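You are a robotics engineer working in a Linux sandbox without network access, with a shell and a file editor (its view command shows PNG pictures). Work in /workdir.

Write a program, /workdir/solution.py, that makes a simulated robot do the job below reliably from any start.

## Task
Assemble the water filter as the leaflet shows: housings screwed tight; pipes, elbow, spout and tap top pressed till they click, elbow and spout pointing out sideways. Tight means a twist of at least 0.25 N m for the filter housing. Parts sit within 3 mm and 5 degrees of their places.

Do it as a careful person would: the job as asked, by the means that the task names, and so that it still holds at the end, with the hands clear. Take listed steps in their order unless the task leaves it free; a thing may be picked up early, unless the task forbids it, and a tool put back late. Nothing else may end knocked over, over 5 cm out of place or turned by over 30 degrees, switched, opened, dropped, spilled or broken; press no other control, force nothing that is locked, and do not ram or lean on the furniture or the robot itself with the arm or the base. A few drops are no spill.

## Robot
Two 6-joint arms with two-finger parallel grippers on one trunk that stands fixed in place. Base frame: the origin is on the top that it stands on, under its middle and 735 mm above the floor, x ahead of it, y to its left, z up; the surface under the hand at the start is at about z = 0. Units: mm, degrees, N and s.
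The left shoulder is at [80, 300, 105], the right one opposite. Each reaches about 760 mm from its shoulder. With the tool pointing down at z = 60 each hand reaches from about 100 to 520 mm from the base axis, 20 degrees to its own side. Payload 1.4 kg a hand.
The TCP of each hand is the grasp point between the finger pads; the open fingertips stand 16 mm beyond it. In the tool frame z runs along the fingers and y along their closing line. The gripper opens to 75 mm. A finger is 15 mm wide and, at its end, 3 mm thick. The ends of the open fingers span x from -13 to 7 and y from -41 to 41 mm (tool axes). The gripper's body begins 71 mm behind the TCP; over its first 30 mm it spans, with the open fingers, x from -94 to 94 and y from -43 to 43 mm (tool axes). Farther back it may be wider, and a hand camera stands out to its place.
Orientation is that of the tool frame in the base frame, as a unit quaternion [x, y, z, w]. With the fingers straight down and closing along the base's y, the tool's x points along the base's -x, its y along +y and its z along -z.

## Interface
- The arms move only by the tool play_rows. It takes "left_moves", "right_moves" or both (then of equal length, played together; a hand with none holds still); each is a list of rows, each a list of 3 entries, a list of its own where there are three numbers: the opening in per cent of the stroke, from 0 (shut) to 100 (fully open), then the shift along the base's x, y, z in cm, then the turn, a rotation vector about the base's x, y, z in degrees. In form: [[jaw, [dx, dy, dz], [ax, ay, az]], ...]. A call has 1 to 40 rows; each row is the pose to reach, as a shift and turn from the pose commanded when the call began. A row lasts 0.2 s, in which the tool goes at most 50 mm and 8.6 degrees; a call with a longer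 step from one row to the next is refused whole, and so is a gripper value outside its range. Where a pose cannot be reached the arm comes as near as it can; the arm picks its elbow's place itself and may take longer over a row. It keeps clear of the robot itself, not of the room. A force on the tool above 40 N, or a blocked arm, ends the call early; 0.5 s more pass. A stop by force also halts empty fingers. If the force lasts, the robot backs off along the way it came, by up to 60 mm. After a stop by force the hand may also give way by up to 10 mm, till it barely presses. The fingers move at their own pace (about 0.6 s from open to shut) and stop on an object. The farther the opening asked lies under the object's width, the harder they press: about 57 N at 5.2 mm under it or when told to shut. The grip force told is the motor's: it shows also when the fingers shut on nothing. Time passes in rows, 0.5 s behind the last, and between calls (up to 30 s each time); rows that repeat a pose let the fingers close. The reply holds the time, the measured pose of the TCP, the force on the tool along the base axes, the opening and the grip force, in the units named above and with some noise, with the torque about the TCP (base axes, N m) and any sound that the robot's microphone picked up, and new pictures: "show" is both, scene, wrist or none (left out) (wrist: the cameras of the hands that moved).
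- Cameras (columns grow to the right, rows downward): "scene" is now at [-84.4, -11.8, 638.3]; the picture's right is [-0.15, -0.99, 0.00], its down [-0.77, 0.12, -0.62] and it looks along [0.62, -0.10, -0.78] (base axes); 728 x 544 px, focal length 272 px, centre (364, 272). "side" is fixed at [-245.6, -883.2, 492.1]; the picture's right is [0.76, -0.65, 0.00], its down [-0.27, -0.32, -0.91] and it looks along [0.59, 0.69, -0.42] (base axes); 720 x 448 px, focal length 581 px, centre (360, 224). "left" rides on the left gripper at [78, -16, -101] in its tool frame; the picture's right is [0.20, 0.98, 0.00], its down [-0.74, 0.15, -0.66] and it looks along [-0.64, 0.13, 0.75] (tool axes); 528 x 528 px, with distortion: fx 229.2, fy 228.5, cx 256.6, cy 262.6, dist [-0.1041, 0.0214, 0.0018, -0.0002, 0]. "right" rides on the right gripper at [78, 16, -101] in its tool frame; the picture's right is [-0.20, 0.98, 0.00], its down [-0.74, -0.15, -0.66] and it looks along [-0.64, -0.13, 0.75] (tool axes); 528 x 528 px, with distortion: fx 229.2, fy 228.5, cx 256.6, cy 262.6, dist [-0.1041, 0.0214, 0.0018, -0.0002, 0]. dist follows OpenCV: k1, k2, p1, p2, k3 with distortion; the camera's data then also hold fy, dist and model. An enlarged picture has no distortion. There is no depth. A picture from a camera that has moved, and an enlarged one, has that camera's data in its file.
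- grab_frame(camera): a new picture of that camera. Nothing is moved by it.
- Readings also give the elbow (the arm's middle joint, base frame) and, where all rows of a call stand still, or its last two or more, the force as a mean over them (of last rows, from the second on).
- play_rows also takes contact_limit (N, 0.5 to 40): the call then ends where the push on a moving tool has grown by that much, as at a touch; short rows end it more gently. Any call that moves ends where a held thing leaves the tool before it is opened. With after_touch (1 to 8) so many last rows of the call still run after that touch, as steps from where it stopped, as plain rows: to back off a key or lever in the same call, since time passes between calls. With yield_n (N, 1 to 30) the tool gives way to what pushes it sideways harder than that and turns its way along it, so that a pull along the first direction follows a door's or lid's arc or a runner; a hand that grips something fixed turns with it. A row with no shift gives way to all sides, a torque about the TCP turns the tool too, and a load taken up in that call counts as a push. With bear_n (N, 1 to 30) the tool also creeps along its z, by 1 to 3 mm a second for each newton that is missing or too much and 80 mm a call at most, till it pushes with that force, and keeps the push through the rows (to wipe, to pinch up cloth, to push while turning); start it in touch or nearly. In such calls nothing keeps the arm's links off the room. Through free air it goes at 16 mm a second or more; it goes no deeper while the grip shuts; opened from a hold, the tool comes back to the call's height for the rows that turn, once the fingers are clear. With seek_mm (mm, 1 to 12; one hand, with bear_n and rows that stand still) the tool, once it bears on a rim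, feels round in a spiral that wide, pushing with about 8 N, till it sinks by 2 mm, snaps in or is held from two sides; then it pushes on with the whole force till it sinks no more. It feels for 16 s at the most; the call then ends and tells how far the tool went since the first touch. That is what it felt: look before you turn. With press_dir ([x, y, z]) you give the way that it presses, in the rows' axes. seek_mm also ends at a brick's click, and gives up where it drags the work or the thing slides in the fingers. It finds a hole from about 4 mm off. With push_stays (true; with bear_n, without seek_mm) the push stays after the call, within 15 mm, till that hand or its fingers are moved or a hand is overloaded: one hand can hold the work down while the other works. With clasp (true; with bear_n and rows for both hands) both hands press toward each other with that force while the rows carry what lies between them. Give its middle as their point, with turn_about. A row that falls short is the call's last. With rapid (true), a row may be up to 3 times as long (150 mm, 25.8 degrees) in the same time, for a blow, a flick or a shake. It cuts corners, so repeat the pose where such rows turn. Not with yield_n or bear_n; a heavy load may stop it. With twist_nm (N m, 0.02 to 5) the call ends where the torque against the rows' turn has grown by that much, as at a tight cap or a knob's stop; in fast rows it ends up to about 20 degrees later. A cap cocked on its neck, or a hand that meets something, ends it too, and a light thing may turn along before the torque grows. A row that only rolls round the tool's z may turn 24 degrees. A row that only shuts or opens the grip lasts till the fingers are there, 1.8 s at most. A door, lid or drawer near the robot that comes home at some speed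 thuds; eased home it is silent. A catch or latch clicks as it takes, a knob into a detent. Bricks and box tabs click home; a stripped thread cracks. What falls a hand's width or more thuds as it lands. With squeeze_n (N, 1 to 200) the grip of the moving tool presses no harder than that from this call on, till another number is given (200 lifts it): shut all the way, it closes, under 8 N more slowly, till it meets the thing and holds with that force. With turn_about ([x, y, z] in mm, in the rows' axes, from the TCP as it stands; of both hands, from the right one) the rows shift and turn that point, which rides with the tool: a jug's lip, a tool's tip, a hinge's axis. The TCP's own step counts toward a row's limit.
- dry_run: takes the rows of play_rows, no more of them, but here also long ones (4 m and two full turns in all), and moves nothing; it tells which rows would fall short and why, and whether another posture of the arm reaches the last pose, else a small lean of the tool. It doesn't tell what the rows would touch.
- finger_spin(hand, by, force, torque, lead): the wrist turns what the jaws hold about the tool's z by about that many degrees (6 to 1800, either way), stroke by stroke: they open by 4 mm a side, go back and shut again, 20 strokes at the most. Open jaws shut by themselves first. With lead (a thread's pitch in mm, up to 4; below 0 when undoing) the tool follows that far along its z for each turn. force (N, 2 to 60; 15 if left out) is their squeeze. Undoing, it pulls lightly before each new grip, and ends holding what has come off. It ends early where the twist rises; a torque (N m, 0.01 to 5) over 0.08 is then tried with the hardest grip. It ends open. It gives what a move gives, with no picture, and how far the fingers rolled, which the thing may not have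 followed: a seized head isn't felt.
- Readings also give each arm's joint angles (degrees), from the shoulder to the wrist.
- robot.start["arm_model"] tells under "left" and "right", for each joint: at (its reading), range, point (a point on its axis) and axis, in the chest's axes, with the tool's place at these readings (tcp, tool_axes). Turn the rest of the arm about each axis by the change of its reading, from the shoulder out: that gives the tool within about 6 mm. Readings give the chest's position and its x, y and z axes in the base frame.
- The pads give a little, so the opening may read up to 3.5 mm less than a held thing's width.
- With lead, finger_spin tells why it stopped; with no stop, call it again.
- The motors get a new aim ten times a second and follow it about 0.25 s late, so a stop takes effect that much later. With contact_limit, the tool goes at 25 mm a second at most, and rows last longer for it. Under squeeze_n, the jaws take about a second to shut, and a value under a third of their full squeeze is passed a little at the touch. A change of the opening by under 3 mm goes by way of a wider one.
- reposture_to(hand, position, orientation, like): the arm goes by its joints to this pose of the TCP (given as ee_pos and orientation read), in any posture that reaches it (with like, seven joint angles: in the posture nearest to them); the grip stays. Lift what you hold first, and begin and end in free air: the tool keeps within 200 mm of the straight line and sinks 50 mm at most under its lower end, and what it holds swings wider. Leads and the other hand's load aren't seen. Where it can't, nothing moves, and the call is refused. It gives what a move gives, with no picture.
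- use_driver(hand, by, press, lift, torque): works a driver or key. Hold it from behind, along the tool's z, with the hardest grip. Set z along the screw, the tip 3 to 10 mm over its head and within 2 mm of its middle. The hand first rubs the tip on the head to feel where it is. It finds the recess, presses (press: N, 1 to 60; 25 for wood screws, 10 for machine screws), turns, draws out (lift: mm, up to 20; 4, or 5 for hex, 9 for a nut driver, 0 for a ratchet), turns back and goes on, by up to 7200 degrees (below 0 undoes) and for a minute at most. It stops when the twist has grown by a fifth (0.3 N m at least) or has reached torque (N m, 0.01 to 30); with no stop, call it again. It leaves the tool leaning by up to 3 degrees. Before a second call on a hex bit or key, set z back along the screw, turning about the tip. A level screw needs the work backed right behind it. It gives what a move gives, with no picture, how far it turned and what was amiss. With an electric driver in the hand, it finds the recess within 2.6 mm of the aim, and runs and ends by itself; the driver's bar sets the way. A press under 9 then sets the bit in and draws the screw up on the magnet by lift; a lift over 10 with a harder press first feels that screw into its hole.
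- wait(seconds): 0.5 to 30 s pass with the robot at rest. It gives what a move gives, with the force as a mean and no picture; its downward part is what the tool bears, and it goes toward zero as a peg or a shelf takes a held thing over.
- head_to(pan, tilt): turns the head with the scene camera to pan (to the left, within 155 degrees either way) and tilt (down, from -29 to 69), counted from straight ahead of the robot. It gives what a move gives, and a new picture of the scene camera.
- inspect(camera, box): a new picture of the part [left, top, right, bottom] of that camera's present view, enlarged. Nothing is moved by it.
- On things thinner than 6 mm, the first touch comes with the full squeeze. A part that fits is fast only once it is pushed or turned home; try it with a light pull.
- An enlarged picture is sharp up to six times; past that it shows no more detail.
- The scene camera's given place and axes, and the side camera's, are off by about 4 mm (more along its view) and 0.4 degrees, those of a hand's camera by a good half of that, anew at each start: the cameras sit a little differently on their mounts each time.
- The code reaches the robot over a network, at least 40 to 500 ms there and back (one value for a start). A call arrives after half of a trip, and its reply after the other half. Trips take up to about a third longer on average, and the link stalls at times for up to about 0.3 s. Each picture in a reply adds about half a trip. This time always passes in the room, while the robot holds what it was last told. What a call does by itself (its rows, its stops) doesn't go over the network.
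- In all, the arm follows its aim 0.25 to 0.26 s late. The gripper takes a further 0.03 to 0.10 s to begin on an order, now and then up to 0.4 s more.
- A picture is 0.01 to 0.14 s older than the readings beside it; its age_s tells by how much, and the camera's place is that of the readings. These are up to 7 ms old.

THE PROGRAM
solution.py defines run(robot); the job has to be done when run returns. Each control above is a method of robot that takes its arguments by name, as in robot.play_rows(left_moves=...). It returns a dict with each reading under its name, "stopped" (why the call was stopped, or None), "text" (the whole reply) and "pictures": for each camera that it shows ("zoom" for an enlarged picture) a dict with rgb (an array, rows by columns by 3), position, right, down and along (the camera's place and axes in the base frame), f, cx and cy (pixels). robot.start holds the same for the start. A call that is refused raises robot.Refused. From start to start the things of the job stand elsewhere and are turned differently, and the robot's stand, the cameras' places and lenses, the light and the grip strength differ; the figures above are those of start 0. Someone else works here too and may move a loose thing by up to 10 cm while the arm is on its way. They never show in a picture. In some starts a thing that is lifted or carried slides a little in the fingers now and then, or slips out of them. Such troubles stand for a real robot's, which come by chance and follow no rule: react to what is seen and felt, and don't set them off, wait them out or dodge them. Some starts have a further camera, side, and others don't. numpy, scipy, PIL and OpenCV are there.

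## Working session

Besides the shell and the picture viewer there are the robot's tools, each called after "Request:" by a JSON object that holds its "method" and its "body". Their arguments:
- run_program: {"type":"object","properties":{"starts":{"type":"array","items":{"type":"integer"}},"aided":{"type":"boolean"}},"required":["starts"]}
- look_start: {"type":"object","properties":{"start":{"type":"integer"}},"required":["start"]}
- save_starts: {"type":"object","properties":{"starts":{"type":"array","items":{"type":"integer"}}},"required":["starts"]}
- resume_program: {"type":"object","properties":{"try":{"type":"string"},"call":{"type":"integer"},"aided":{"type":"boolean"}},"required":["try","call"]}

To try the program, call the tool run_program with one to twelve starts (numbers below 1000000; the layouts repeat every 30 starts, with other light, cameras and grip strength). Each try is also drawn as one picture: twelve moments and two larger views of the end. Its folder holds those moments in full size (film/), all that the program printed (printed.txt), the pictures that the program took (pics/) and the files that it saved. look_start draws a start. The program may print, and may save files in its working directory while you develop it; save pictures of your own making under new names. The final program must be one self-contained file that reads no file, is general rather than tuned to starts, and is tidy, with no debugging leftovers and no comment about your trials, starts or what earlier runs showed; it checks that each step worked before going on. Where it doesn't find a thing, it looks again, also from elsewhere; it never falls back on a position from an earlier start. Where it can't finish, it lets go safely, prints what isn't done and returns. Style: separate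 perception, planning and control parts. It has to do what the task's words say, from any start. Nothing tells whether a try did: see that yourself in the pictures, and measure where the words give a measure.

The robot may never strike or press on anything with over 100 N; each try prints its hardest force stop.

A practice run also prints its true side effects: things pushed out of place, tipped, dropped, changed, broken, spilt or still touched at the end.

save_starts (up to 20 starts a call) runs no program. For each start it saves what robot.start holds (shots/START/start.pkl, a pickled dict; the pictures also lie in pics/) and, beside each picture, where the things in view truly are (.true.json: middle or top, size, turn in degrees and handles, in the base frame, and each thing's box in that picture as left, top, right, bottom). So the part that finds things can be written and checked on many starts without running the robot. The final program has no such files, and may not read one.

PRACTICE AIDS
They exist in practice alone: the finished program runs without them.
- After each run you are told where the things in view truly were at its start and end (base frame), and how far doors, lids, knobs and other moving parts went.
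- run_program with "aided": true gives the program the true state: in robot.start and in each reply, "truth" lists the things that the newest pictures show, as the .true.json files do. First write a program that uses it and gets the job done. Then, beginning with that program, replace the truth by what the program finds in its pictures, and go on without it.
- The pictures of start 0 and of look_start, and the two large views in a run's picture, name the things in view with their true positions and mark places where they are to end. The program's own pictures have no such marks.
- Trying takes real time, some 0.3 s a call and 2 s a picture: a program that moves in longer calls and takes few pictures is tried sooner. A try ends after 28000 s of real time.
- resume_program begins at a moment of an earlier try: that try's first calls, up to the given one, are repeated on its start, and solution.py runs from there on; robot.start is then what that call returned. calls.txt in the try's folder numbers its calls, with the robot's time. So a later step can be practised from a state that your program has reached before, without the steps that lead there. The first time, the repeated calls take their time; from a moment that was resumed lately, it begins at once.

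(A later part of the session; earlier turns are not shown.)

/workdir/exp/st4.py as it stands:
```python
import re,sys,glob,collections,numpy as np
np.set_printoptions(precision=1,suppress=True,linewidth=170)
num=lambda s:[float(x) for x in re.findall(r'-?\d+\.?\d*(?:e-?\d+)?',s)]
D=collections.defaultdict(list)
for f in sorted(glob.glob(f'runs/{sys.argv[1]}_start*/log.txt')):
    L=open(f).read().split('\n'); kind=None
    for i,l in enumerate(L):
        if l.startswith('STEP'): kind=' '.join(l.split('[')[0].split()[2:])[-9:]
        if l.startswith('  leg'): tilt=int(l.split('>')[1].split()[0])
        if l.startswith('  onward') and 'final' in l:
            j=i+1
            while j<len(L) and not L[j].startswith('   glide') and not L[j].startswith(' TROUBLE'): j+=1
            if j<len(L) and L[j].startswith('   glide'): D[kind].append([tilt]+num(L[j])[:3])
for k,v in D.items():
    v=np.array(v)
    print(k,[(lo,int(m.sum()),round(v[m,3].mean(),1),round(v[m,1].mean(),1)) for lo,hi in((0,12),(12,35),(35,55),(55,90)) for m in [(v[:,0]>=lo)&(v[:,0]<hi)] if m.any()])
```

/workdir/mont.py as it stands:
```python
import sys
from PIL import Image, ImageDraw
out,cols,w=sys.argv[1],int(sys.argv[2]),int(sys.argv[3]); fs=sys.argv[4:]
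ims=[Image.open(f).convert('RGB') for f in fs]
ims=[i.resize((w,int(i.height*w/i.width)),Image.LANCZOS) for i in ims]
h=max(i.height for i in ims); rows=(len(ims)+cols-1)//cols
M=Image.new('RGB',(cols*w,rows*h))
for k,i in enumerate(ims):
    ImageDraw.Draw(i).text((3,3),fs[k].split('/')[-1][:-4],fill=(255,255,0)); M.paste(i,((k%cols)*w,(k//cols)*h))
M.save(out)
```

Request:
{"method": "run_program", "body": {"starts": [1,10,11,12,16,17,18,19,0,3,7,13], "aided": true}}

```text
start 1: the program ran to its end; ended at 571 s after 231 calls; force stops 0; side effects: none; picture: runs/020_start1/film.png
truly, at the start (base frame, mm): filter base middle [350.0, 102.0, 43.0], turned -90.0 degrees; red seal ring middle [270.0, -123.0, 23.0], turned -90.0 degrees; white sediment cartridge middle [231.0, 523.0, 62.0], turned 135.0 degrees; grey top guide middle [222.0, 321.0, 24.0], turned 90.0 degrees; red seal ring middle [270.0, -208.0, 23.0], turned -90.0 degrees; black carbon cartridge middle [524.0, 209.0, 62.0], turned -4.0 degrees; grey top guide middle [176.0, 217.0, 12.0], turned 104.0 degrees; red seal ring middle [270.0, -293.0, 23.0], turned -90.0 degrees; orange resin cartridge middle [196.0, 439.0, 50.0], turned -143.0 degrees; grey top guide middle [397.0, 493.0, 24.0], turned 118.0 degrees; chrome trim ring middle [481.0, 28.0, 18.0], turned 151.0 degrees; filter housing middle [407.0, 591.0, 60.0], turned 45.0 degrees; filter housing middle [505.0, 515.0, 72.0], turned -100.0 degrees; filter housing middle [513.0, 278.0, 72.0], turned -77.0 degrees; blue link pipe middle [191.0, 171.0, 18.0], turned -131.0 degrees; blue link pipe middle [332.0, -150.0, 24.0], turned 17.0 degrees
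truly, at the end (base frame, mm): filter base middle [350.0, 102.0, 43.0], turned -90.0 degrees; red seal ring middle [270.0, -123.0, 23.0], turned -90.0 degrees; white sediment cartridge middle [231.0, 523.0, 62.0], turned 135.0 degrees; grey top guide middle [222.0, 321.0, 24.0], turned 90.0 degrees; red seal ring middle [270.0, -208.0, 23.0], turned -90.0 degrees; black carbon cartridge middle [524.0, 209.0, 62.0], turned -4.0 degrees; grey top guide middle [176.0, 217.0, 12.0], turned 104.0 degrees; red seal ring middle [270.0, -293.0, 23.0], turned -90.0 degrees; orange resin cartridge middle [377.0, 42.0, 97.0], turned -174.0 degrees; grey top guide middle [397.0, 493.0, 24.0], turned 118.0 degrees; chrome trim ring middle [380.0, -33.0, 53.0], turned 165.0 degrees; filter housing middle [407.0, 591.0, 60.0], turned 45.0 degrees; filter housing middle [505.0, 515.0, 72.0], turned -100.0 degrees; filter housing middle [513.0, 278.0, 72.0], turned -77.0 degrees; blue link pipe middle [191.0, 171.0, 18.0], turned -131.0 degrees; blue link pipe middle [333.0, -146.0, 24.0], turned 11.0 degrees
failed [] last 5

start 10: the program ran to its end; ended at 459 s after 242 calls; force stops 0; side effects: none; picture: runs/020_start10/film.png
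truly, at the start (base frame, mm): filter base middle [350.0, 102.0, 43.0], turned -90.0 degrees; red seal ring middle [270.0, -123.0, 23.0], turned -90.0 degrees; white sediment cartridge middle [183.0, 396.0, 50.0], turned -153.0 degrees; grey top guide middle [545.0, 459.0, 24.0], turned 153.0 degrees; red seal ring middle [270.0, -208.0, 23.0], turned -90.0 degrees; black carbon cartridge middle [222.0, 228.0, 62.0], turned 153.0 degrees; grey top guide middle [263.0, 452.0, 24.0], turned 83.0 degrees; red seal ring middle [270.0, -293.0, 23.0], turned -90.0 degrees; orange resin cartridge middle [414.0, 310.0, 62.0], turned -18.0 degrees; grey top guide middle [518.0, 352.0, 24.0], turned 165.0 degrees; chrome trim ring middle [373.0, -265.0, 18.0], turned -146.0 degrees; filter housing middle [463.0, 497.0, 72.0], turned -94.0 degrees; filter housing middle [183.0, 510.0, 60.0], turned 100.0 degrees; filter housing middle [282.0, 547.0, 72.0], turned 168.0 degrees; blue link pipe middle [453.0, -115.0, 30.0], turned -10.0 degrees; blue link pipe middle [381.0, -383.0, 7.0], turned 68.0 degrees
truly, at the end (base frame, mm): filter base middle [350.0, 102.0, 43.0], turned -90.0 degrees; red seal ring middle [270.0, -123.0, 23.0], turned -90.0 degrees; white sediment cartridge middle [183.0, 396.0, 50.0], turned -153.0 degrees; grey top guide middle [545.0, 459.0, 24.0], turned 153.0 degrees; red seal ring middle [270.0, -208.0, 23.0], turned -90.0 degrees; black carbon cartridge middle [222.0, 228.0, 62.0], turned 153.0 degrees; grey top guide middle [263.0, 452.0, 24.0], turned 84.0 degrees; red seal ring middle [270.0, -293.0, 23.0], turned -90.0 degrees; orange resin cartridge middle [377.0, 43.0, 97.0], turned -48.0 degrees; grey top guide middle [518.0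, 352.0, 24.0], turned 165.0 degrees; chrome trim ring middle [379.0, -33.0, 53.0], turned 25.0 degrees; filter housing middle [463.0, 497.0, 72.0], turned -94.0 degrees; filter housing middle [183.0, 510.0, 60.0], turned 100.0 degrees; filter housing middle [282.0, 547.0, 72.0], turned 168.0 degrees; blue link pipe middle [453.0, -115.0, 30.0], turned -10.0 degrees; blue link pipe middle [381.0, -383.0, 7.0], turned 68.0 degrees
failed [] last 5

start 11: the program ran to its end; ended at 792 s after 341 calls; force stops 0; side effects: none; picture: runs/020_start11/film.png
truly, at the start (base frame, mm): filter base middle [350.0, 2.0, 43.0], turned -90.0 degrees; red seal ring middle [270.0, -223.0, 23.0], turned -90.0 degrees; white sediment cartridge middle [462.0, 76.0, 62.0], turned -17.0 degrees; grey top guide middle [508.0, 277.0, 24.0], turned -167.0 degrees; red seal ring middle [270.0, -308.0, 23.0], turned -90.0 degrees; black carbon cartridge middle [394.0, 241.0, 62.0], turned -78.0 degrees; grey top guide middle [221.0, 416.0, 24.0], turned -23.0 degrees; red seal ring middle [270.0, -393.0, 23.0], turned -90.0 degrees; orange resin cartridge middle [169.0, 140.0, 18.0], turned 92.0 degrees; grey top guide middle [243.0, 250.0, 24.0], turned 76.0 degrees; chrome trim ring middle [458.0, 7.0, 18.0], turned -5.0 degrees; filter housing middle [182.0, 348.0, 60.0], turned -164.0 degrees; filter housing middle [370.0, 388.0, 72.0], turned -95.0 degrees; filter housing middle [529.0, 87.0, 72.0], turned -171.0 degrees; blue link pipe middle [191.0, -87.0, 18.0], turned -36.0 degrees; blue link pipe middle [201.0, -287.0, 18.0], turned -77.0 degrees
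truly, at the end (base frame, mm): filter base middle [350.0, 2.0, 43.0], turned -90.0 degrees; red seal ring middle [267.0, -221.0, 23.0], turned -84.0 degrees; white sediment cartridge middle [462.0, 76.0, 62.0], turned -16.0 degrees; grey top guide middle [508.0, 277.0, 24.0], turned -167.0 degrees; red seal ring middle [275.0, -298.0, 23.0], turned -112.0 degrees; black carbon cartridge middle [394.0, 241.0, 62.0], turned -78.0 degrees; grey top guide middle [221.0, 416.0, 24.0], turned -23.0 degrees; red seal ring middle [270.0, -393.0, 23.0], turned -90.0 degrees; orange resin cartridge middle [378.0, -58.0, 97.0], turned 62.0 degrees; grey top guide middle [243.0, 250.0, 24.0], turned 77.0 degrees; chrome trim ring middle [379.0, -133.0, 53.0], turned -5.0 degrees; filter housing middle [182.0, 348.0, 60.0], turned -164.0 degrees; filter housing middle [370.0, 388.0, 72.0], turned -95.0 degrees; filter housing middle [529.0, 87.0, 72.0], turned -171.0 degrees; blue link pipe middle [191.0, -87.0, 18.0], turned -36.0 degrees; blue link pipe middle [201.0, -287.0, 18.0], turned -77.0 degrees
failed [16] last 5

start 12: the program ran to its end; ended at 951 s after 490 calls; force stops 0; side effects: none; picture: runs/020_start12/film.png
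truly, at the start (base frame, mm): filter base middle [358.0, -87.0, 43.0], turned -90.0 degrees; red seal ring middle [277.0, -312.0, 23.0], turned -90.0 degrees; white sediment cartridge middle [516.0, 272.0, 62.0], turned -82.0 degrees; grey top guide middle [232.0, 223.0, 24.0], turned -63.0 degrees; red seal ring middle [277.0, -397.0, 23.0], turned -90.0 degrees; black carbon cartridge middle [551.0, 205.0, 62.0], turned 44.0 degrees; grey top guide middle [207.0, 347.0, 12.0], turned -160.0 degrees; red seal ring middle [277.0, -482.0, 23.0], turned -90.0 degrees; orange resin cartridge middle [497.0, 70.0, 62.0], turned 111.0 degrees; grey top guide middle [197.0, -83.0, 16.0], turned 76.0 degrees; chrome trim ring middle [490.0, -594.0, 6.0], turned 170.0 degrees; filter housing middle [537.0, 345.0, 72.0], turned -134.0 degrees; filter housing middle [365.0, 233.0, 72.0], turned -2.0 degrees; filter housing middle [381.0, 330.0, 72.0], turned 0.0 degrees; blue link pipe middle [206.0, -175.0, 12.0], turned -134.0 degrees; blue link pipe middle [267.0, -560.0, 18.0], turned -54.0 degrees
truly, at the end (base frame, mm): filter base middle [358.0, -87.0, 43.0], turned -90.0 degrees; red seal ring middle [277.0, -312.0, 23.0], turned -90.0 degrees; white sediment cartridge middle [516.0, 272.0, 62.0], turned -82.0 degrees; grey top guide middle [232.0, 223.0, 24.0], turned -63.0 degrees; red seal ring middle [277.0, -397.0, 23.0], turned -90.0 degrees; black carbon cartridge middle [551.0, 205.0, 62.0], turned 44.0 degrees; grey top guide middle [207.0, 347.0, 12.0], turned -160.0 degrees; red seal ring middle [277.0, -482.0, 23.0], turned -90.0 degrees; orange resin cartridge middle [384.0, -147.0, 97.0], turned 53.0 degrees; grey top guide middle [197.0, -83.0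, 16.0], turned 76.0 degrees; chrome trim ring middle [387.0, -223.0, 53.0], turned -150.0 degrees; filter housing middle [537.0, 345.0, 72.0], turned -134.0 degrees; filter housing middle [365.0, 233.0, 72.0], turned -2.0 degrees; filter housing middle [381.0, 330.0, 72.0], turned 0.0 degrees; blue link pipe middle [205.0, -175.0, 12.0], turned -133.0 degrees; blue link pipe middle [267.0, -560.0, 18.0], turned -54.0 degrees
failed [16] last 5

start 16: the program ran to its end; ended at 346 s after 176 calls; force stops 0; side effects: none; picture: runs/020_start16/film.png
truly, at the start (base frame, mm): filter base middle [350.0, 52.0, 43.0], turned -90.0 degrees; red seal ring middle [270.0, -173.0, 23.0], turned -90.0 degrees; white sediment cartridge middle [161.0, 320.0, 18.0], turned -79.0 degrees; grey top guide middle [458.0, 266.0, 24.0], turned 163.0 degrees; red seal ring middle [270.0, -258.0, 23.0], turned -90.0 degrees; black carbon cartridge middle [173.0, 258.0, 50.0], turned 96.0 degrees; grey top guide middle [440.0, 538.0, 12.0], turned -74.0 degrees; red seal ring middle [270.0, -343.0, 23.0], turned -90.0 degrees; orange resin cartridge middle [529.0, 216.0, 62.0], turned -122.0 degrees; grey top guide middle [236.0, 523.0, 16.0], turned -3.0 degrees; chrome trim ring middle [181.0, -225.0, 6.0], turned -100.0 degrees; filter housing middle [303.0, 589.0, 28.0], turned -178.0 degrees; filter housing middle [433.0, 436.0, 72.0], turned -60.0 degrees; filter housing middle [132.0, 79.0, 28.0], turned -86.0 degrees; blue link pipe middle [411.0, -253.0, 30.0], turned -176.0 degrees; blue link pipe middle [195.0, -358.0, 18.0], turned 171.0 degrees
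truly, at the end (base frame, mm): filter base middle [350.0, 52.0, 43.0], turned -90.0 degrees; red seal ring middle [270.0, -173.0, 23.0], turned -90.0 degrees; white sediment cartridge middle [161.0, 320.0, 18.0], turned -79.0 degrees; grey top guide middle [458.0, 266.0, 24.0], turned 163.0 degrees; red seal ring middle [270.0, -258.0, 23.0], turned -90.0 degrees; black carbon cartridge middle [173.0, 258.0, 50.0], turned 96.0 degrees; grey top guide middle [440.0, 538.0, 12.0], turned -74.0 degrees; red seal ring middle [270.0, -343.0, 23.0], turned -90.0 degrees; orange resin cartridge middle [377.0, -8.0, 97.0], turned -152.0 degrees; grey top guide middle [236.0, 523.0, 16.0], turned -3.0 degrees; chrome trim ring middle [380.0, -83.0, 53.0], turned -129.0 degrees; filter housing middle [303.0, 589.0, 28.0], turned -178.0 degrees; filter housing middle [433.0, 436.0, 72.0], turned -60.0 degrees; filter housing middle [132.0, 79.0, 28.0], turned -86.0 degrees; blue link pipe middle [411.0, -253.0, 30.0], turned -176.0 degrees; blue link pipe middle [195.0, -358.0, 18.0], turned 171.0 degrees
failed [] last 5

start 17: the program ran to its end; ended at 448 s after 224 calls; force stops 0; side effects: none; picture: runs/020_start17/film.png
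truly, at the start (base frame, mm): filter base middle [263.0, -126.0, 40.0], turned -176.0 degrees; red seal ring middle [270.0, -423.0, 23.0], turned -90.0 degrees; white sediment cartridge middle [198.0, 246.0, 50.0], turned -153.0 degrees; grey top guide middle [380.0, 264.0, 11.0], turned -52.0 degrees; red seal ring middle [270.0, -508.0, 23.0], turned -90.0 degrees; black carbon cartridge middle [409.0, 69.0, 62.0], turned 57.0 degrees; grey top guide middle [508.0, 133.0, 24.0], turned -161.0 degrees; red seal ring middle [270.0, -593.0, 23.0], turned -90.0 degrees; orange resin cartridge middle [184.0, 62.0, 50.0], turned 112.0 degrees; grey top guide middle [170.0, 145.0, 12.0], turned -172.0 degrees; chrome trim ring middle [142.0, -397.0, 6.0], turned 42.0 degrees; filter housing middle [397.0, 176.0, 72.0], turned 17.0 degrees; filter housing middle [541.0, 213.0, 72.0], turned -19.0 degrees; filter housing middle [539.0, 62.0, 72.0], turned -62.0 degrees; blue link pipe middle [417.0, -683.0, 18.0], turned -140.0 degrees; blue link pipe middle [180.0, -256.0, 18.0], turned 104.0 degrees
truly, at the end (base frame, mm): filter base middle [263.0, -126.0, 40.0], turned -176.0 degrees; red seal ring middle [270.0, -423.0, 23.0], turned -90.0 degrees; white sediment cartridge middle [198.0, 246.0, 50.0], turned -153.0 degrees; grey top guide middle [380.0, 264.0, 11.0], turned -52.0 degrees; red seal ring middle [270.0, -508.0, 23.0], turned -90.0 degrees; black carbon cartridge middle [409.0, 69.0, 62.0], turned 57.0 degrees; grey top guide middle [508.0, 133.0, 24.0], turned -161.0 degrees; red seal ring middle [270.0, -593.0, 23.0], turned -90.0 degrees; orange resin cartridge middle [205.0, -157.0, 94.0], turned 146.0 degrees; grey top guide middle [170.0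, 145.0, 12.0], turned -172.0 degrees; chrome trim ring middle [131.0, -165.0, 48.0], turned -164.0 degrees; filter housing middle [397.0, 176.0, 72.0], turned 17.0 degrees; filter housing middle [541.0, 213.0, 72.0], turned -19.0 degrees; filter housing middle [539.0, 62.0, 72.0], turned -62.0 degrees; blue link pipe middle [417.0, -683.0, 18.0], turned -140.0 degrees; blue link pipe middle [180.0, -256.0, 18.0], turned 104.0 degrees
failed [] last 5

start 18: the program ran to its end; ended at 388 s after 163 calls; force stops 0; side effects: none; picture: runs/020_start18/film.png
truly, at the start (base frame, mm): filter base middle [374.0, 13.0, 43.0], turned -89.0 degrees; red seal ring middle [270.0, -223.0, 23.0], turned -90.0 degrees; white sediment cartridge middle [194.0, 510.0, 18.0], turned 3.0 degrees; grey top guide middle [324.0, 406.0, 24.0], turned 151.0 degrees; red seal ring middle [270.0, -308.0, 23.0], turned -90.0 degrees; black carbon cartridge middle [545.0, 112.0, 62.0], turned 83.0 degrees; grey top guide middle [171.0, 93.0, 12.0], turned -4.0 degrees; red seal ring middle [270.0, -393.0, 23.0], turned -90.0 degrees; orange resin cartridge middle [199.0, 228.0, 50.0], turned 41.0 degrees; grey top guide middle [265.0, 79.0, 24.0], turned 113.0 degrees; chrome trim ring middle [450.0, -279.0, 18.0], turned 71.0 degrees; filter housing middle [458.0, 451.0, 72.0], turned -49.0 degrees; filter housing middle [461.0, 236.0, 72.0], turned 26.0 degrees; filter housing middle [174.0, 365.0, 60.0], turned 168.0 degrees; blue link pipe middle [181.0, -242.0, 18.0], turned 157.0 degrees; blue link pipe middle [177.0, -373.0, 18.0], turned -40.0 degrees
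truly, at the end (base frame, mm): filter base middle [374.0, 13.0, 43.0], turned -89.0 degrees; red seal ring middle [270.0, -223.0, 23.0], turned -90.0 degrees; white sediment cartridge middle [194.0, 510.0, 18.0], turned 3.0 degrees; grey top guide middle [324.0, 406.0, 24.0], turned 151.0 degrees; red seal ring middle [270.0, -308.0, 23.0], turned -90.0 degrees; black carbon cartridge middle [545.0, 112.0, 62.0], turned 83.0 degrees; grey top guide middle [171.0, 93.0, 12.0], turned -4.0 degrees; red seal ring middle [270.0, -393.0, 23.0], turned -90.0 degrees; orange resin cartridge middle [402.0, -47.0, 97.0], turned -29.0 degrees; grey top guide middle [265.0, 79.0, 24.0], turned 113.0 degrees; chrome trim ring middle [405.0, -122.0, 53.0], turned -109.0 degrees; filter housing middle [458.0, 451.0, 72.0], turned -49.0 degrees; filter housing middle [461.0, 236.0, 72.0], turned 26.0 degrees; filter housing middle [174.0, 365.0, 60.0], turned 168.0 degrees; blue link pipe middle [181.0, -242.0, 18.0], turned 157.0 degrees; blue link pipe middle [177.0, -373.0, 18.0], turned -40.0 degrees
failed [] last 5

start 19: the program ran to its end; ended at 787 s after 370 calls; force stops 0; side effects: none; picture: runs/020_start19/film.png
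truly, at the start (base frame, mm): filter base middle [350.0, -48.0, 43.0], turned -90.0 degrees; red seal ring middle [270.0, -273.0, 23.0], turned -90.0 degrees; white sediment cartridge middle [358.0, 304.0, 62.0], turned -130.0 degrees; grey top guide middle [201.0, 324.0, 16.0], turned -90.0 degrees; red seal ring middle [270.0, -358.0, 23.0], turned -90.0 degrees; black carbon cartridge middle [433.0, 258.0, 62.0], turned 92.0 degrees; grey top guide middle [539.0, 231.0, 24.0], turned 113.0 degrees; red seal ring middle [270.0, -443.0, 23.0], turned -90.0 degrees; orange resin cartridge middle [168.0, 47.0, 18.0], turned -89.0 degrees; grey top guide middle [301.0, 453.0, 12.0], turned -162.0 degrees; chrome trim ring middle [445.0, -383.0, 18.0], turned -90.0 degrees; filter housing middle [330.0, 194.0, 72.0], turned -44.0 degrees; filter housing middle [529.0, 368.0, 72.0], turned -116.0 degrees; filter housing middle [542.0, -16.0, 72.0], turned -139.0 degrees; blue link pipe middle [174.0, -340.0, 18.0], turned 42.0 degrees; blue link pipe middle [210.0, -187.0, 14.0], turned -1.0 degrees
truly, at the end (base frame, mm): filter base middle [350.0, -48.0, 43.0], turned -90.0 degrees; red seal ring middle [270.0, -273.0, 23.0], turned -90.0 degrees; white sediment cartridge middle [358.0, 304.0, 62.0], turned -130.0 degrees; grey top guide middle [201.0, 324.0, 16.0], turned -90.0 degrees; red seal ring middle [270.0, -358.0, 23.0], turned -90.0 degrees; black carbon cartridge middle [433.0, 258.0, 62.0], turned 92.0 degrees; grey top guide middle [539.0, 231.0, 24.0], turned 113.0 degrees; red seal ring middle [270.0, -443.0, 23.0], turned -90.0 degrees; orange resin cartridge middle [377.0, -109.0, 97.0], turned -106.0 degrees; grey top guide middle [301.0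, 453.0, 12.0], turned -162.0 degrees; chrome trim ring middle [380.0, -183.0, 53.0], turned -15.0 degrees; filter housing middle [330.0, 194.0, 72.0], turned -44.0 degrees; filter housing middle [529.0, 368.0, 72.0], turned -116.0 degrees; filter housing middle [542.0, -16.0, 72.0], turned -139.0 degrees; blue link pipe middle [174.0, -340.0, 18.0], turned 42.0 degrees; blue link pipe middle [209.0, -188.0, 13.0], turned 1.0 degrees
failed [16] last 5

start 0: the program ran to its end; ended at 333 s after 151 calls; force stops 0; side effects: none; picture: runs/020_start0/film.png
truly, at the start (base frame, mm): filter base middle [315.0, -148.0, 41.0], turned 166.0 degrees; red seal ring middle [270.0, -323.0, 23.0], turned -90.0 degrees; white sediment cartridge middle [452.0, 213.0, 62.0], turned 124.0 degrees; grey top guide middle [196.0, 301.0, 11.0], turned -64.0 degrees; red seal ring middle [270.0, -408.0, 23.0], turned -90.0 degrees; black carbon cartridge middle [175.0, 109.0, 50.0], turned -141.0 degrees; grey top guide middle [228.0, 382.0, 12.0], turned -88.0 degrees; red seal ring middle [270.0, -493.0, 23.0], turned -90.0 degrees; orange resin cartridge middle [164.0, 183.0, 18.0], turned -91.0 degrees; grey top guide middle [412.0, 109.0, 24.0], turned -165.0 degrees; chrome trim ring middle [311.0, -578.0, 6.0], turned -103.0 degrees; filter housing middle [310.0, 79.0, 72.0], turned -174.0 degrees; filter housing middle [176.0, 16.0, 60.0], turned 172.0 degrees; filter housing middle [412.0, 396.0, 60.0], turned 68.0 degrees; blue link pipe middle [175.0, -310.0, 18.0], turned -145.0 degrees; blue link pipe middle [175.0, -418.0, 18.0], turned 58.0 degrees
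truly, at the end (base frame, mm): filter base middle [314.0, -149.0, 41.0], turned 166.0 degrees; red seal ring middle [270.0, -323.0, 23.0], turned -90.0 degrees; white sediment cartridge middle [452.0, 213.0, 62.0], turned 124.0 degrees; grey top guide middle [196.0, 301.0, 11.0], turned -64.0 degrees; red seal ring middle [270.0, -408.0, 23.0], turned -90.0 degrees; black carbon cartridge middle [175.0, 109.0, 50.0], turned -141.0 degrees; grey top guide middle [228.0, 382.0, 12.0], turned -88.0 degrees; red seal ring middle [270.0, -493.0, 23.0], turned -90.0 degrees; orange resin cartridge middle [248.0, -160.0, 94.0], turned -104.0 degrees; grey top guide middle [412.0, 109.0, 24.0], turned -165.0 degrees; chrome trim ring middle [175.0, -145.0, 49.0], turned 77.0 degrees; filter housing middle [310.0, 79.0, 72.0], turned -174.0 degrees; filter housing middle [176.0, 16.0, 60.0], turned 172.0 degrees; filter housing middle [412.0, 396.0, 60.0], turned 68.0 degrees; blue link pipe middle [175.0, -310.0, 18.0], turned -145.0 degrees; blue link pipe middle [175.0, -418.0, 18.0], turned 58.0 degrees
failed [] last 5

start 3: the program ran to its end; ended at 519 s after 213 calls; force stops 0; side effects: none; picture: runs/020_start3/film.png
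truly, at the start (base frame, mm): filter base middle [310.0, -137.0, 41.0], turned 1.0 degrees; red seal ring middle [270.0, -423.0, 23.0], turned -90.0 degrees; white sediment cartridge middle [160.0, 201.0, 18.0], turned 90.0 degrees; grey top guide middle [325.0, 35.0, 24.0], turned -100.0 degrees; red seal ring middle [270.0, -508.0, 23.0], turned -90.0 degrees; black carbon cartridge middle [528.0, -136.0, 62.0], turned 138.0 degrees; grey top guide middle [196.0, 107.0, 12.0], turned -89.0 degrees; red seal ring middle [270.0, -593.0, 23.0], turned -90.0 degrees; orange resin cartridge middle [399.0, -9.0, 62.0], turned 124.0 degrees; grey top guide middle [544.0, -46.0, 24.0], turned -46.0 degrees; chrome trim ring middle [387.0, -416.0, 18.0], turned -109.0 degrees; filter housing middle [525.0, 115.0, 72.0], turned -33.0 degrees; filter housing middle [178.0, 9.0, 60.0], turned 113.0 degrees; filter housing middle [400.0, 295.0, 60.0], turned -78.0 degrees; blue link pipe middle [376.0, -491.0, 30.0], turned 107.0 degrees; blue link pipe middle [189.0, -308.0, 18.0], turned 136.0 degrees
truly, at the end (base frame, mm): filter base middle [310.0, -137.0, 41.0], turned 1.0 degrees; red seal ring middle [270.0, -423.0, 23.0], turned -90.0 degrees; white sediment cartridge middle [160.0, 201.0, 18.0], turned 90.0 degrees; grey top guide middle [325.0, 35.0, 24.0], turned -100.0 degrees; red seal ring middle [270.0, -508.0, 23.0], turned -90.0 degrees; black carbon cartridge middle [528.0, -136.0, 62.0], turned 138.0 degrees; grey top guide middle [196.0, 107.0, 12.0], turned -89.0 degrees; red seal ring middle [270.0, -593.0, 23.0], turned -90.0 degrees; orange resin cartridge middle [369.0, -109.0, 96.0], turned 94.0 degrees; grey top guide middle [544.0, -46.0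, 24.0], turned -46.0 degrees; chrome trim ring middle [443.0, -105.0, 53.0], turned -47.0 degrees; filter housing middle [525.0, 115.0, 72.0], turned -33.0 degrees; filter housing middle [178.0, 9.0, 60.0], turned 113.0 degrees; filter housing middle [400.0, 295.0, 60.0], turned -78.0 degrees; blue link pipe middle [376.0, -491.0, 30.0], turned 107.0 degrees; blue link pipe middle [189.0, -308.0, 18.0], turned 136.0 degrees
failed [] last 5

start 7: the program ran to its end; ended at 517 s after 232 calls; force stops 0; side effects: none; picture: runs/020_start7/film.png
truly, at the start (base frame, mm): filter base middle [276.0, 14.0, 40.0], turned 2.0 degrees; red seal ring middle [270.0, -123.0, 23.0], turned -90.0 degrees; white sediment cartridge middle [151.0, 129.0, 18.0], turned -87.0 degrees; grey top guide middle [194.0, 358.0, 12.0], turned -119.0 degrees; red seal ring middle [270.0, -208.0, 23.0], turned -90.0 degrees; black carbon cartridge middle [289.0, 127.0, 62.0], turned -55.0 degrees; grey top guide middle [416.0, 388.0, 24.0], turned 60.0 degrees; red seal ring middle [270.0, -293.0, 23.0], turned -90.0 degrees; orange resin cartridge middle [514.0, 507.0, 62.0], turned -2.0 degrees; grey top guide middle [542.0, 383.0, 24.0], turned 26.0 degrees; chrome trim ring middle [150.0, -362.0, 6.0], turned 24.0 degrees; filter housing middle [411.0, 541.0, 72.0], turned 14.0 degrees; filter housing middle [425.0, 311.0, 72.0], turned 168.0 degrees; filter housing middle [285.0, 586.0, 60.0], turned -55.0 degrees; blue link pipe middle [427.0, -318.0, 30.0], turned 170.0 degrees; blue link pipe middle [498.0, -109.0, 30.0], turned 80.0 degrees
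truly, at the end (base frame, mm): filter base middle [275.0, 14.0, 40.0], turned 2.0 degrees; red seal ring middle [270.0, -123.0, 23.0], turned -90.0 degrees; white sediment cartridge middle [151.0, 129.0, 18.0], turned -87.0 degrees; grey top guide middle [194.0, 358.0, 12.0], turned -119.0 degrees; red seal ring middle [270.0, -208.0, 23.0], turned -90.0 degrees; black carbon cartridge middle [289.0, 127.0, 62.0], turned -55.0 degrees; grey top guide middle [416.0, 388.0, 24.0], turned 60.0 degrees; red seal ring middle [270.0, -293.0, 23.0], turned -90.0 degrees; orange resin cartridge middle [333.0, 43.0, 96.0], turned -43.0 degrees; grey top guide middle [542.0, 383.0, 24.0], turned 26.0 degrees; chrome trim ring middle [409.0, 48.0, 53.0], turned -80.0 degrees; filter housing middle [411.0, 541.0, 72.0], turned 14.0 degrees; filter housing middle [425.0, 311.0, 72.0], turned 168.0 degrees; filter housing middle [285.0, 586.0, 60.0], turned -55.0 degrees; blue link pipe middle [427.0, -318.0, 30.0], turned 170.0 degrees; blue link pipe middle [498.0, -109.0, 30.0], turned 80.0 degrees
failed [] last 5

start 13: the program ran to its end; ended at 283 s after 120 calls; force stops 0; side effects: none; picture: runs/020_start13/film.png
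truly, at the start (base frame, mm): filter base middle [350.0, 2.0, 43.0], turned -90.0 degrees; red seal ring middle [270.0, -223.0, 23.0], turned -90.0 degrees; white sediment cartridge middle [474.0, 6.0, 62.0], turned 171.0 degrees; grey top guide middle [202.0, 256.0, 12.0], turned 53.0 degrees; red seal ring middle [270.0, -308.0, 23.0], turned -90.0 degrees; black carbon cartridge middle [164.0, 0.0, 18.0], turned 86.0 degrees; grey top guide middle [185.0, 53.0, 12.0], turned -112.0 degrees; red seal ring middle [270.0, -393.0, 23.0], turned -90.0 degrees; orange resin cartridge middle [527.0, 317.0, 62.0], turned -106.0 degrees; grey top guide middle [229.0, 378.0, 24.0], turned -13.0 degrees; chrome trim ring middle [213.0, -119.0, 15.0], turned 65.0 degrees; filter housing middle [263.0, 485.0, 60.0], turned -49.0 degrees; filter housing middle [359.0, 360.0, 72.0], turned 47.0 degrees; filter housing middle [391.0, 488.0, 60.0], turned -72.0 degrees; blue link pipe middle [203.0, -192.0, 18.0], turned 85.0 degrees; blue link pipe middle [424.0, -324.0, 30.0], turned -98.0 degrees
truly, at the end (base frame, mm): filter base middle [350.0, 2.0, 43.0], turned -90.0 degrees; red seal ring middle [270.0, -223.0, 23.0], turned -90.0 degrees; white sediment cartridge middle [474.0, 6.0, 62.0], turned 171.0 degrees; grey top guide middle [202.0, 256.0, 12.0], turned 53.0 degrees; red seal ring middle [270.0, -308.0, 23.0], turned -90.0 degrees; black carbon cartridge middle [164.0, 0.0, 18.0], turned 86.0 degrees; grey top guide middle [185.0, 53.0, 12.0], turned -112.0 degrees; red seal ring middle [270.0, -393.0, 23.0], turned -90.0 degrees; orange resin cartridge middle [377.0, -58.0, 97.0], turned -150.0 degrees; grey top guide middle [229.0, 378.0, 24.0],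 turned -13.0 degrees; chrome trim ring middle [380.0, -134.0, 53.0], turned 39.0 degrees; filter housing middle [263.0, 485.0, 60.0], turned -49.0 degrees; filter housing middle [359.0, 360.0, 72.0], turned 47.0 degrees; filter housing middle [391.0, 488.0, 60.0], turned -72.0 degrees; blue link pipe middle [203.0, -192.0, 18.0], turned 85.0 degrees; blue link pipe middle [424.0, -324.0, 30.0], turned -98.0 degrees
failed [] last 5
```

```bash
cd /workdir; for s in 11 12 19; do echo "== $s"; awk '/^STEP 16 /,/^STEP 5 /' runs/020_start$s/log.txt | grep -E "leg|onward|TROUBLE|LOST|entered|TEXT|burden|blocker|anyhow|TURNED" | sed 's/ cpu.*//; s/\[call //' | cut -c1-135 | head -26; done
```

```text
== 11
  leg right 34.47 stop tilt 12 > 12 w 9.40 at [393.0 -316.3 23.0] 67 t 182
  onward 29.05 stop [297.6 -459.0 14.5] [0.00 1.00 -0.05]
  leg right 24.80 stop tilt 33 > 60 w 9.40 at [233.8 -527.3 9.84] 81 t 216
  onward 19.65 stop [446.1 -241.8 12.0] [0.00 0.00 1.00]
  entered [1.14 -1.64 17.6] of 14.00
  entered [0.16 -1.22 17.7] of 14.00
  entered [0.36 -0.31 17.4] of 14.00
  entered [1.26 -3.55 17.4] of 14.00
  entered [0.64 -0.25 17.4] of 14.00
  entered [4.33 0.40 17.6] of 14.00
  entered [-1.80 -1.37 17.4] of 14.00
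 TROUBLE the spout does not go in 150 t 368
  onward 7.68 stop [324.0 -499.5 11.6] [-0.01 1.00 0.03]
  leg right 27.29 stop tilt 33 > 60 w 9.40 at [236.2 -528.0 9.84] 174 t 400
  onward 23.73 stop [446.3 -241.4 12.1] [-0.00 -0.00 1.00]
  entered [-0.42 0.53 9.30] of 14.00
  leg right 7.98 final tilt 30 > 30 w 9.40 at [469.9 -229.1 100.1] 191 t 436
  onward 5.74 final [379.6 -138.2 45.7] [-0.00 -0.00 1.00]
  entered [1.02 0.45 11.0] of 14.00
  entered [1.33 0.03 11.0] of 14.00
  entered [0.43 1.20 11.0] of 14.00
  entered [-2.36 -0.73 9.92] of 14.00
  entered [1.26 1.00 11.5] of 14.00
  entered [0.72 -1.58 9.84] of 14.00
  entered [0.79 1.43 10.7] of 14.00
 TROUBLE the spout does not go in 306 t 717
== 12
 TROUBLE there is no way to bring the spout to its place 136 t 372
  leg right 24.04 stop tilt 44 > 45 w 9.40 at [389.6 -389.8 21.7] 149 t 381
  onward 20.90 stop [454.6 -330.2 12.0] [0.00 0.00 1.00]
  entered [2.63 0.20 19.4] of 14.00
  entered [2.96 0.72 19.3] of 14.00
  entered [1.66 1.03 19.4] of 14.00
  entered [4.96 0.74 19.7] of 14.00
  entered [0.98 2.12 19.7] of 14.00
  entered [3.83 2.12 19.5] of 14.00
  entered [3.44 -0.56 19.1] of 14.00
 TROUBLE the spout does not go in 208 t 475
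  onward 7.71 stop [132.6 117.9 14.5] [0.00 1.00 -0.05]
  leg right 30.62 stop tilt 3 > 3 w 9.40 at [160.6 30.4 9.84] 231 t 501
  onward 26.80 stop [207.6 -472.4 14.5] [0.00 1.00 -0.05]
  leg right 20.77 stop tilt 33 > 60 w 9.40 at [145.0 -542.1 9.84] 245 t 528
  onward 17.36 stop [454.9 -330.1 12.0] [-0.00 -0.00 1.00]
  entered [2.07 -2.54 17.4] of 14.00
  entered [1.52 -0.23 17.0] of 14.00
  entered [1.29 -1.70 17.1] of 14.00
  entered [1.74 -4.09 16.9] of 14.00
  entered [1.64 0.07 17.3] of 14.00
  entered [2.13 -0.71 17.3] of 14.00
  entered [0.16 -2.80 16.5] of 14.00
 TROUBLE the spout does not go in 315 t 649
  onward 7.68 stop [208.4 -472.0 11.6] [0.00 1.00 0.03]
  leg right 26.02 stop tilt 33 > 60 w 9.40 at [145.7 -539.5 9.83] 339 t 680
== 19
  leg right 31.35 stop tilt 48 > 45 w 9.40 at [484.2 -185.7 21.1] 62 t 177
  onward 25.68 stop [441.9 -283.9 12.0] [0.00 -0.00 1.00]
  entered [1.25 -0.99 16.0] of 14.00
  entered [0.75 -2.15 15.9] of 14.00
  entered [-0.00 -1.69 16.6] of 14.00
  entered [-0.33 -1.91 15.6] of 14.00
  entered [-0.54 -1.14 16.2] of 14.00
  entered [-0.63 0.36 15.9] of 14.00
  entered [-0.74 -0.65 15.7] of 14.00
 TROUBLE the spout does not go in 126 t 302
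  onward 7.00 stop [355.0 -589.2 14.5] [0.00 1.00 -0.05]
  leg right 34.26 stop tilt 44 > 60 w 9.40 at [267.2 -570.0 9.84] 149 t 338
  onward 27.63 stop [441.5 -284.1 12.0] [-0.00 0.00 1.00]
  entered [1.75 0.66 16.5] of 14.00
  leg right 17.36 stop tilt 60 > 60 w 9.40 at [427.5 -261.4 100.4] 169 t 381
  onward 14.77 stop [441.5 -283.6 12.0] [-0.00 0.00 1.00]
  entered [2.10 -1.97 17.9] of 14.00
  entered [2.92 -2.55 17.0] of 14.00
  entered [1.50 -0.34 17.1] of 14.00
  entered [4.19 -2.82 17.2] of 14.00
  entered [0.74 0.75 17.5] of 14.00
  entered [2.59 0.74 16.7] of 14.00
  entered [-0.10 -2.63 17.3] of 14.00
 TROUBLE the spout does not go in 237 t 515
  onward 7.69 stop [403.2 -284.9 23.8] [-0.05 1.00 0.02]
  leg right 26.92 stop tilt 33 > 60 w 9.40 at [432.0 -372.9 21.8] 260 t 548
```

```bash
cd /workdir && for s in 1 10 16 17 18 0 3 7 13; do echo "== $s $(awk '/^STEP 16 /,/^STEP 5 /' runs/020_start$s/log.txt | awk '/^STEP/{printf "t%s ", $(NF-4)} /onward/{printf "| %s ", $3} /entered/{printf "e "} /TROUBLE/{sub(/\[call.*/,""); printf "[%s] ", substr($0,10,60)} /TURNED/{printf "T%s ", $(NF-1)}')"; done; python3 exp/st4.py 020 | sed 's/np.float64//g'
```

```text
== 1 t400 | stop e | stop | final e T-0.44 t537 
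== 10 t238 | stop | stop e e | stop e | final e [the left arm fell short of a pose ] T2.27 t422 
== 16 t144 | stop | stop e | stop e | final e T0.42 t308 
== 17 t236 | stop e e [the fingers did not close on the part ] | final [the left arm was stopped: stopped in row 24 (left hand): the] | final e T1.89 t409 
== 18 t172 | stop e | stop e e | final e T-0.12 t341 
== 0 t155 | stop | final e T4.39 t278 
== 3 t176 | stop | stop | stop | stop | stop e e e e e | final e T0.54 t478 
== 7 t221 | stop | stop | stop | stop e e | final e T0.23 t456 
== 13 t179 | final e T-0.42 t232 
trim ring [(0, 8, (-0.8), (0.0)), (12, 5, (-1.6), (-0.4))]
spout [(12, 1, (-0.6), (-1.7)), (35, 2, (-0.5), (0.3)), (55, 9, (-0.9), (-0.4))]
cartridge [(12, 8, (-1.8), (-0.4)), (35, 1, (-2.6), (-0.2)), (55, 3, (-2.4), (0.0))]
```

```bash
cd /workdir; grep -l "seek_mm" exp/*.py runs/0{02,03,04,05,06,07,08}*/solution.py 2>/dev/null | head; awk '/onward 5.74 final/,/TROUBLE/' runs/020_start11/log.txt | grep -E "held|TWICE|entered|push|down|cost|aligned" | cut -c1-140 | head -34; echo; awk '/^STEP 16 /,/^STEP 5 /' runs/020_start0/log.txt | grep -E "leg|held|TWICE|entered|push|TURNED" | cut -c1-140 | tail -12
```

```text
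   held 0.48 [-1.72 1.96 4.89] [0.56 -0.01 -0.75] #75
   held 0.50 [-0.54 -0.03 0.30] [0.30 -0.38 0.24] #77
   head cost 1.83
   hand costs [0.00 0.47 0.49 0.59]
   aligned 0.71 187.31 [1.33 -1.86 1.36] [-0.46 -0.38 -0.11]
   TWICE spout 0.43 0.27 along -4.28 [5.53 -2.70 3.84] [-0.91 -0.64 -0.03] #79
  entered [1.02 0.45 11.0] of 14.00
  down [0.36 0.69 0.27]
  push 5.00 [-4.07 -13.3 -12.1] read [2.30 1.50 3.30] 9.20
  push 9.00 [-9.96 -40.4 -36.8] read [-2.00 -4.00 0.20] 9.30
  push 14.00 [-11.6 -42.8 -39.5] read [2.20 1.80 16.0] 9.20
  push 20.00 [-12.6 -43.1 -40.5] read [0.30 0.50 21.1] 9.20
  push 26.00 [-11.7 -44.9 -44.0] read [-0.80 0.20 23.8] 9.30
   held 0.42 [-0.16 -0.09 0.77] [0.14 -1.11 0.39] #80
   head cost 1.84
   hand costs [0.10 0.17 0.28 0.35]
   aligned 0.76 196.19 [0.27 -0.69 0.98] [-0.16 -0.35 0.05]
   TWICE spout 0.52 0.10 along 3.83 [5.05 -3.40 -4.22] [-1.15 -2.03 0.22] #82
  entered [1.33 0.03 11.0] of 14.00
  down [1.23 -0.13 0.79]
  push 5.00 [-5.39 -13.5 -12.3] read [-1.60 -1.80 0.30] 9.30
  push 9.00 [-12.3 -39.5 -36.4] read [-0.80 0.00 1.70] 9.30
  push 14.00 [-13.9 -42.9 -39.9] read [0.40 -1.00 12.4] 9.20
  push 20.00 [-13.9 -43.4 -40.7] read [-0.60 -1.10 19.8] 9.20
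  push 26.00 [-13.3 -45.2 -44.3] read [-1.10 -0.60 23.8] 9.30
   held 0.46 [-0.47 0.15 0.56] [1.02 -1.52 0.54] #83
   head cost 1.85
   hand costs [0.00 0.13 0.14 0.23]
   aligned 0.77 170.54 [1.31 -1.52 1.67] [-0.53 -0.42 -0.12]
   TWICE spout 0.45 0.21 along 0.02 [7.75 0.10 -0.60] [0.06 -2.76 0.01] #85
  entered [0.43 1.20 11.0] of 14.00
  down [-0.95 1.35 2.06]
  push 5.00 [-5.72 -13.5 -13.2] read [-1.40 -1.10 1.70] 9.30
  push 9.00 [-14.1 -39.2 -38.5] read [-0.40 -0.30 2.30] 9.30

  leg right 11.51 final tilt 42 > 60 w 24.00 at [266.7 -619.8 11.0] [call 82 t 195 cpu 33 mem 460]
  leg right 29.21 stop tilt 32 > 60 w 9.40 at [266.8 -620.1 11.8] [call 85 t 208 cpu 34 mem 460]
  leg right 11.53 final tilt 42 > 60 w 24.00 at [265.9 -620.3 10.9] [call 88 t 222 cpu 35 mem 460]
   held 0.45 [0.74 -0.23 0.92] [0.28 0.76 1.18] #38
   held 0.42 [-3.11 -0.41 2.98] [0.69 -8.81 -1.54] #39
   held 0.44 [-0.18 0.25 0.14] [-0.17 -1.09 -0.10] #41
   TWICE spout 0.39 0.28 along -0.09 [1.52 -2.90 1.68] [-3.76 -2.57 -3.41] #43
  entered [0.27 -0.39 10.8] of 14.00
  push 5.00 [0.13 -2.37 9.42] read [-0.70 -1.70 7.60] 23.50
  push 9.00 [-2.42 1.21 -3.04] read [-0.90 0.40 6.80] 23.50
  push 3.00 [-1.27 -0.23 -2.21] read [-1.30 1.60 0.90] 23.50
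  TURNED spout 0.62 1.00 1.01 4.39 #44
```

```bash
cd /workdir && awk '/onward 17.36 stop/,/TROUBLE/' runs/020_start12/log.txt | grep -E "held|TWICE|entered|sight" | cut -c1-120 | head -8; python3 mont.py v/m.png 3 520 runs/020_start11/dbg/077.jpg runs/020_start11/dbg/079.jpg runs/020_start11/dbg/082.jpg runs/020_start0/dbg/041.jpg runs/020_start0/dbg/043.jpg runs/020_start0/dbg/044.jpg
```

```text
   held 0.54 [0.17 0.34 -1.01] [1.25 -0.14 0.68] #94
   sight 0.68 chi 2 [-1.37 0.68 0.11] [-0.40 0.02 -0.52] #95
   held 0.51 [0.29 0.01 0.08] [0.16 0.16 0.11] #96
   sight 0.59 chi 2 [-1.07 1.03 -0.22] [-0.34 0.00 -0.33] #97
  entered [2.07 -2.54 17.4] of 14.00
   held 0.55 [-0.11 0.40 -0.21] [-0.04 0.01 0.08] #98
   sight 0.62 chi 1 [-0.54 1.31 -0.07] [-0.21 -0.06 -0.25] #99
   TWICE spout 0.55 0.47 along 0.41 [0.18 0.23 -0.35] [-0.28 0.60 1.65] #100
```

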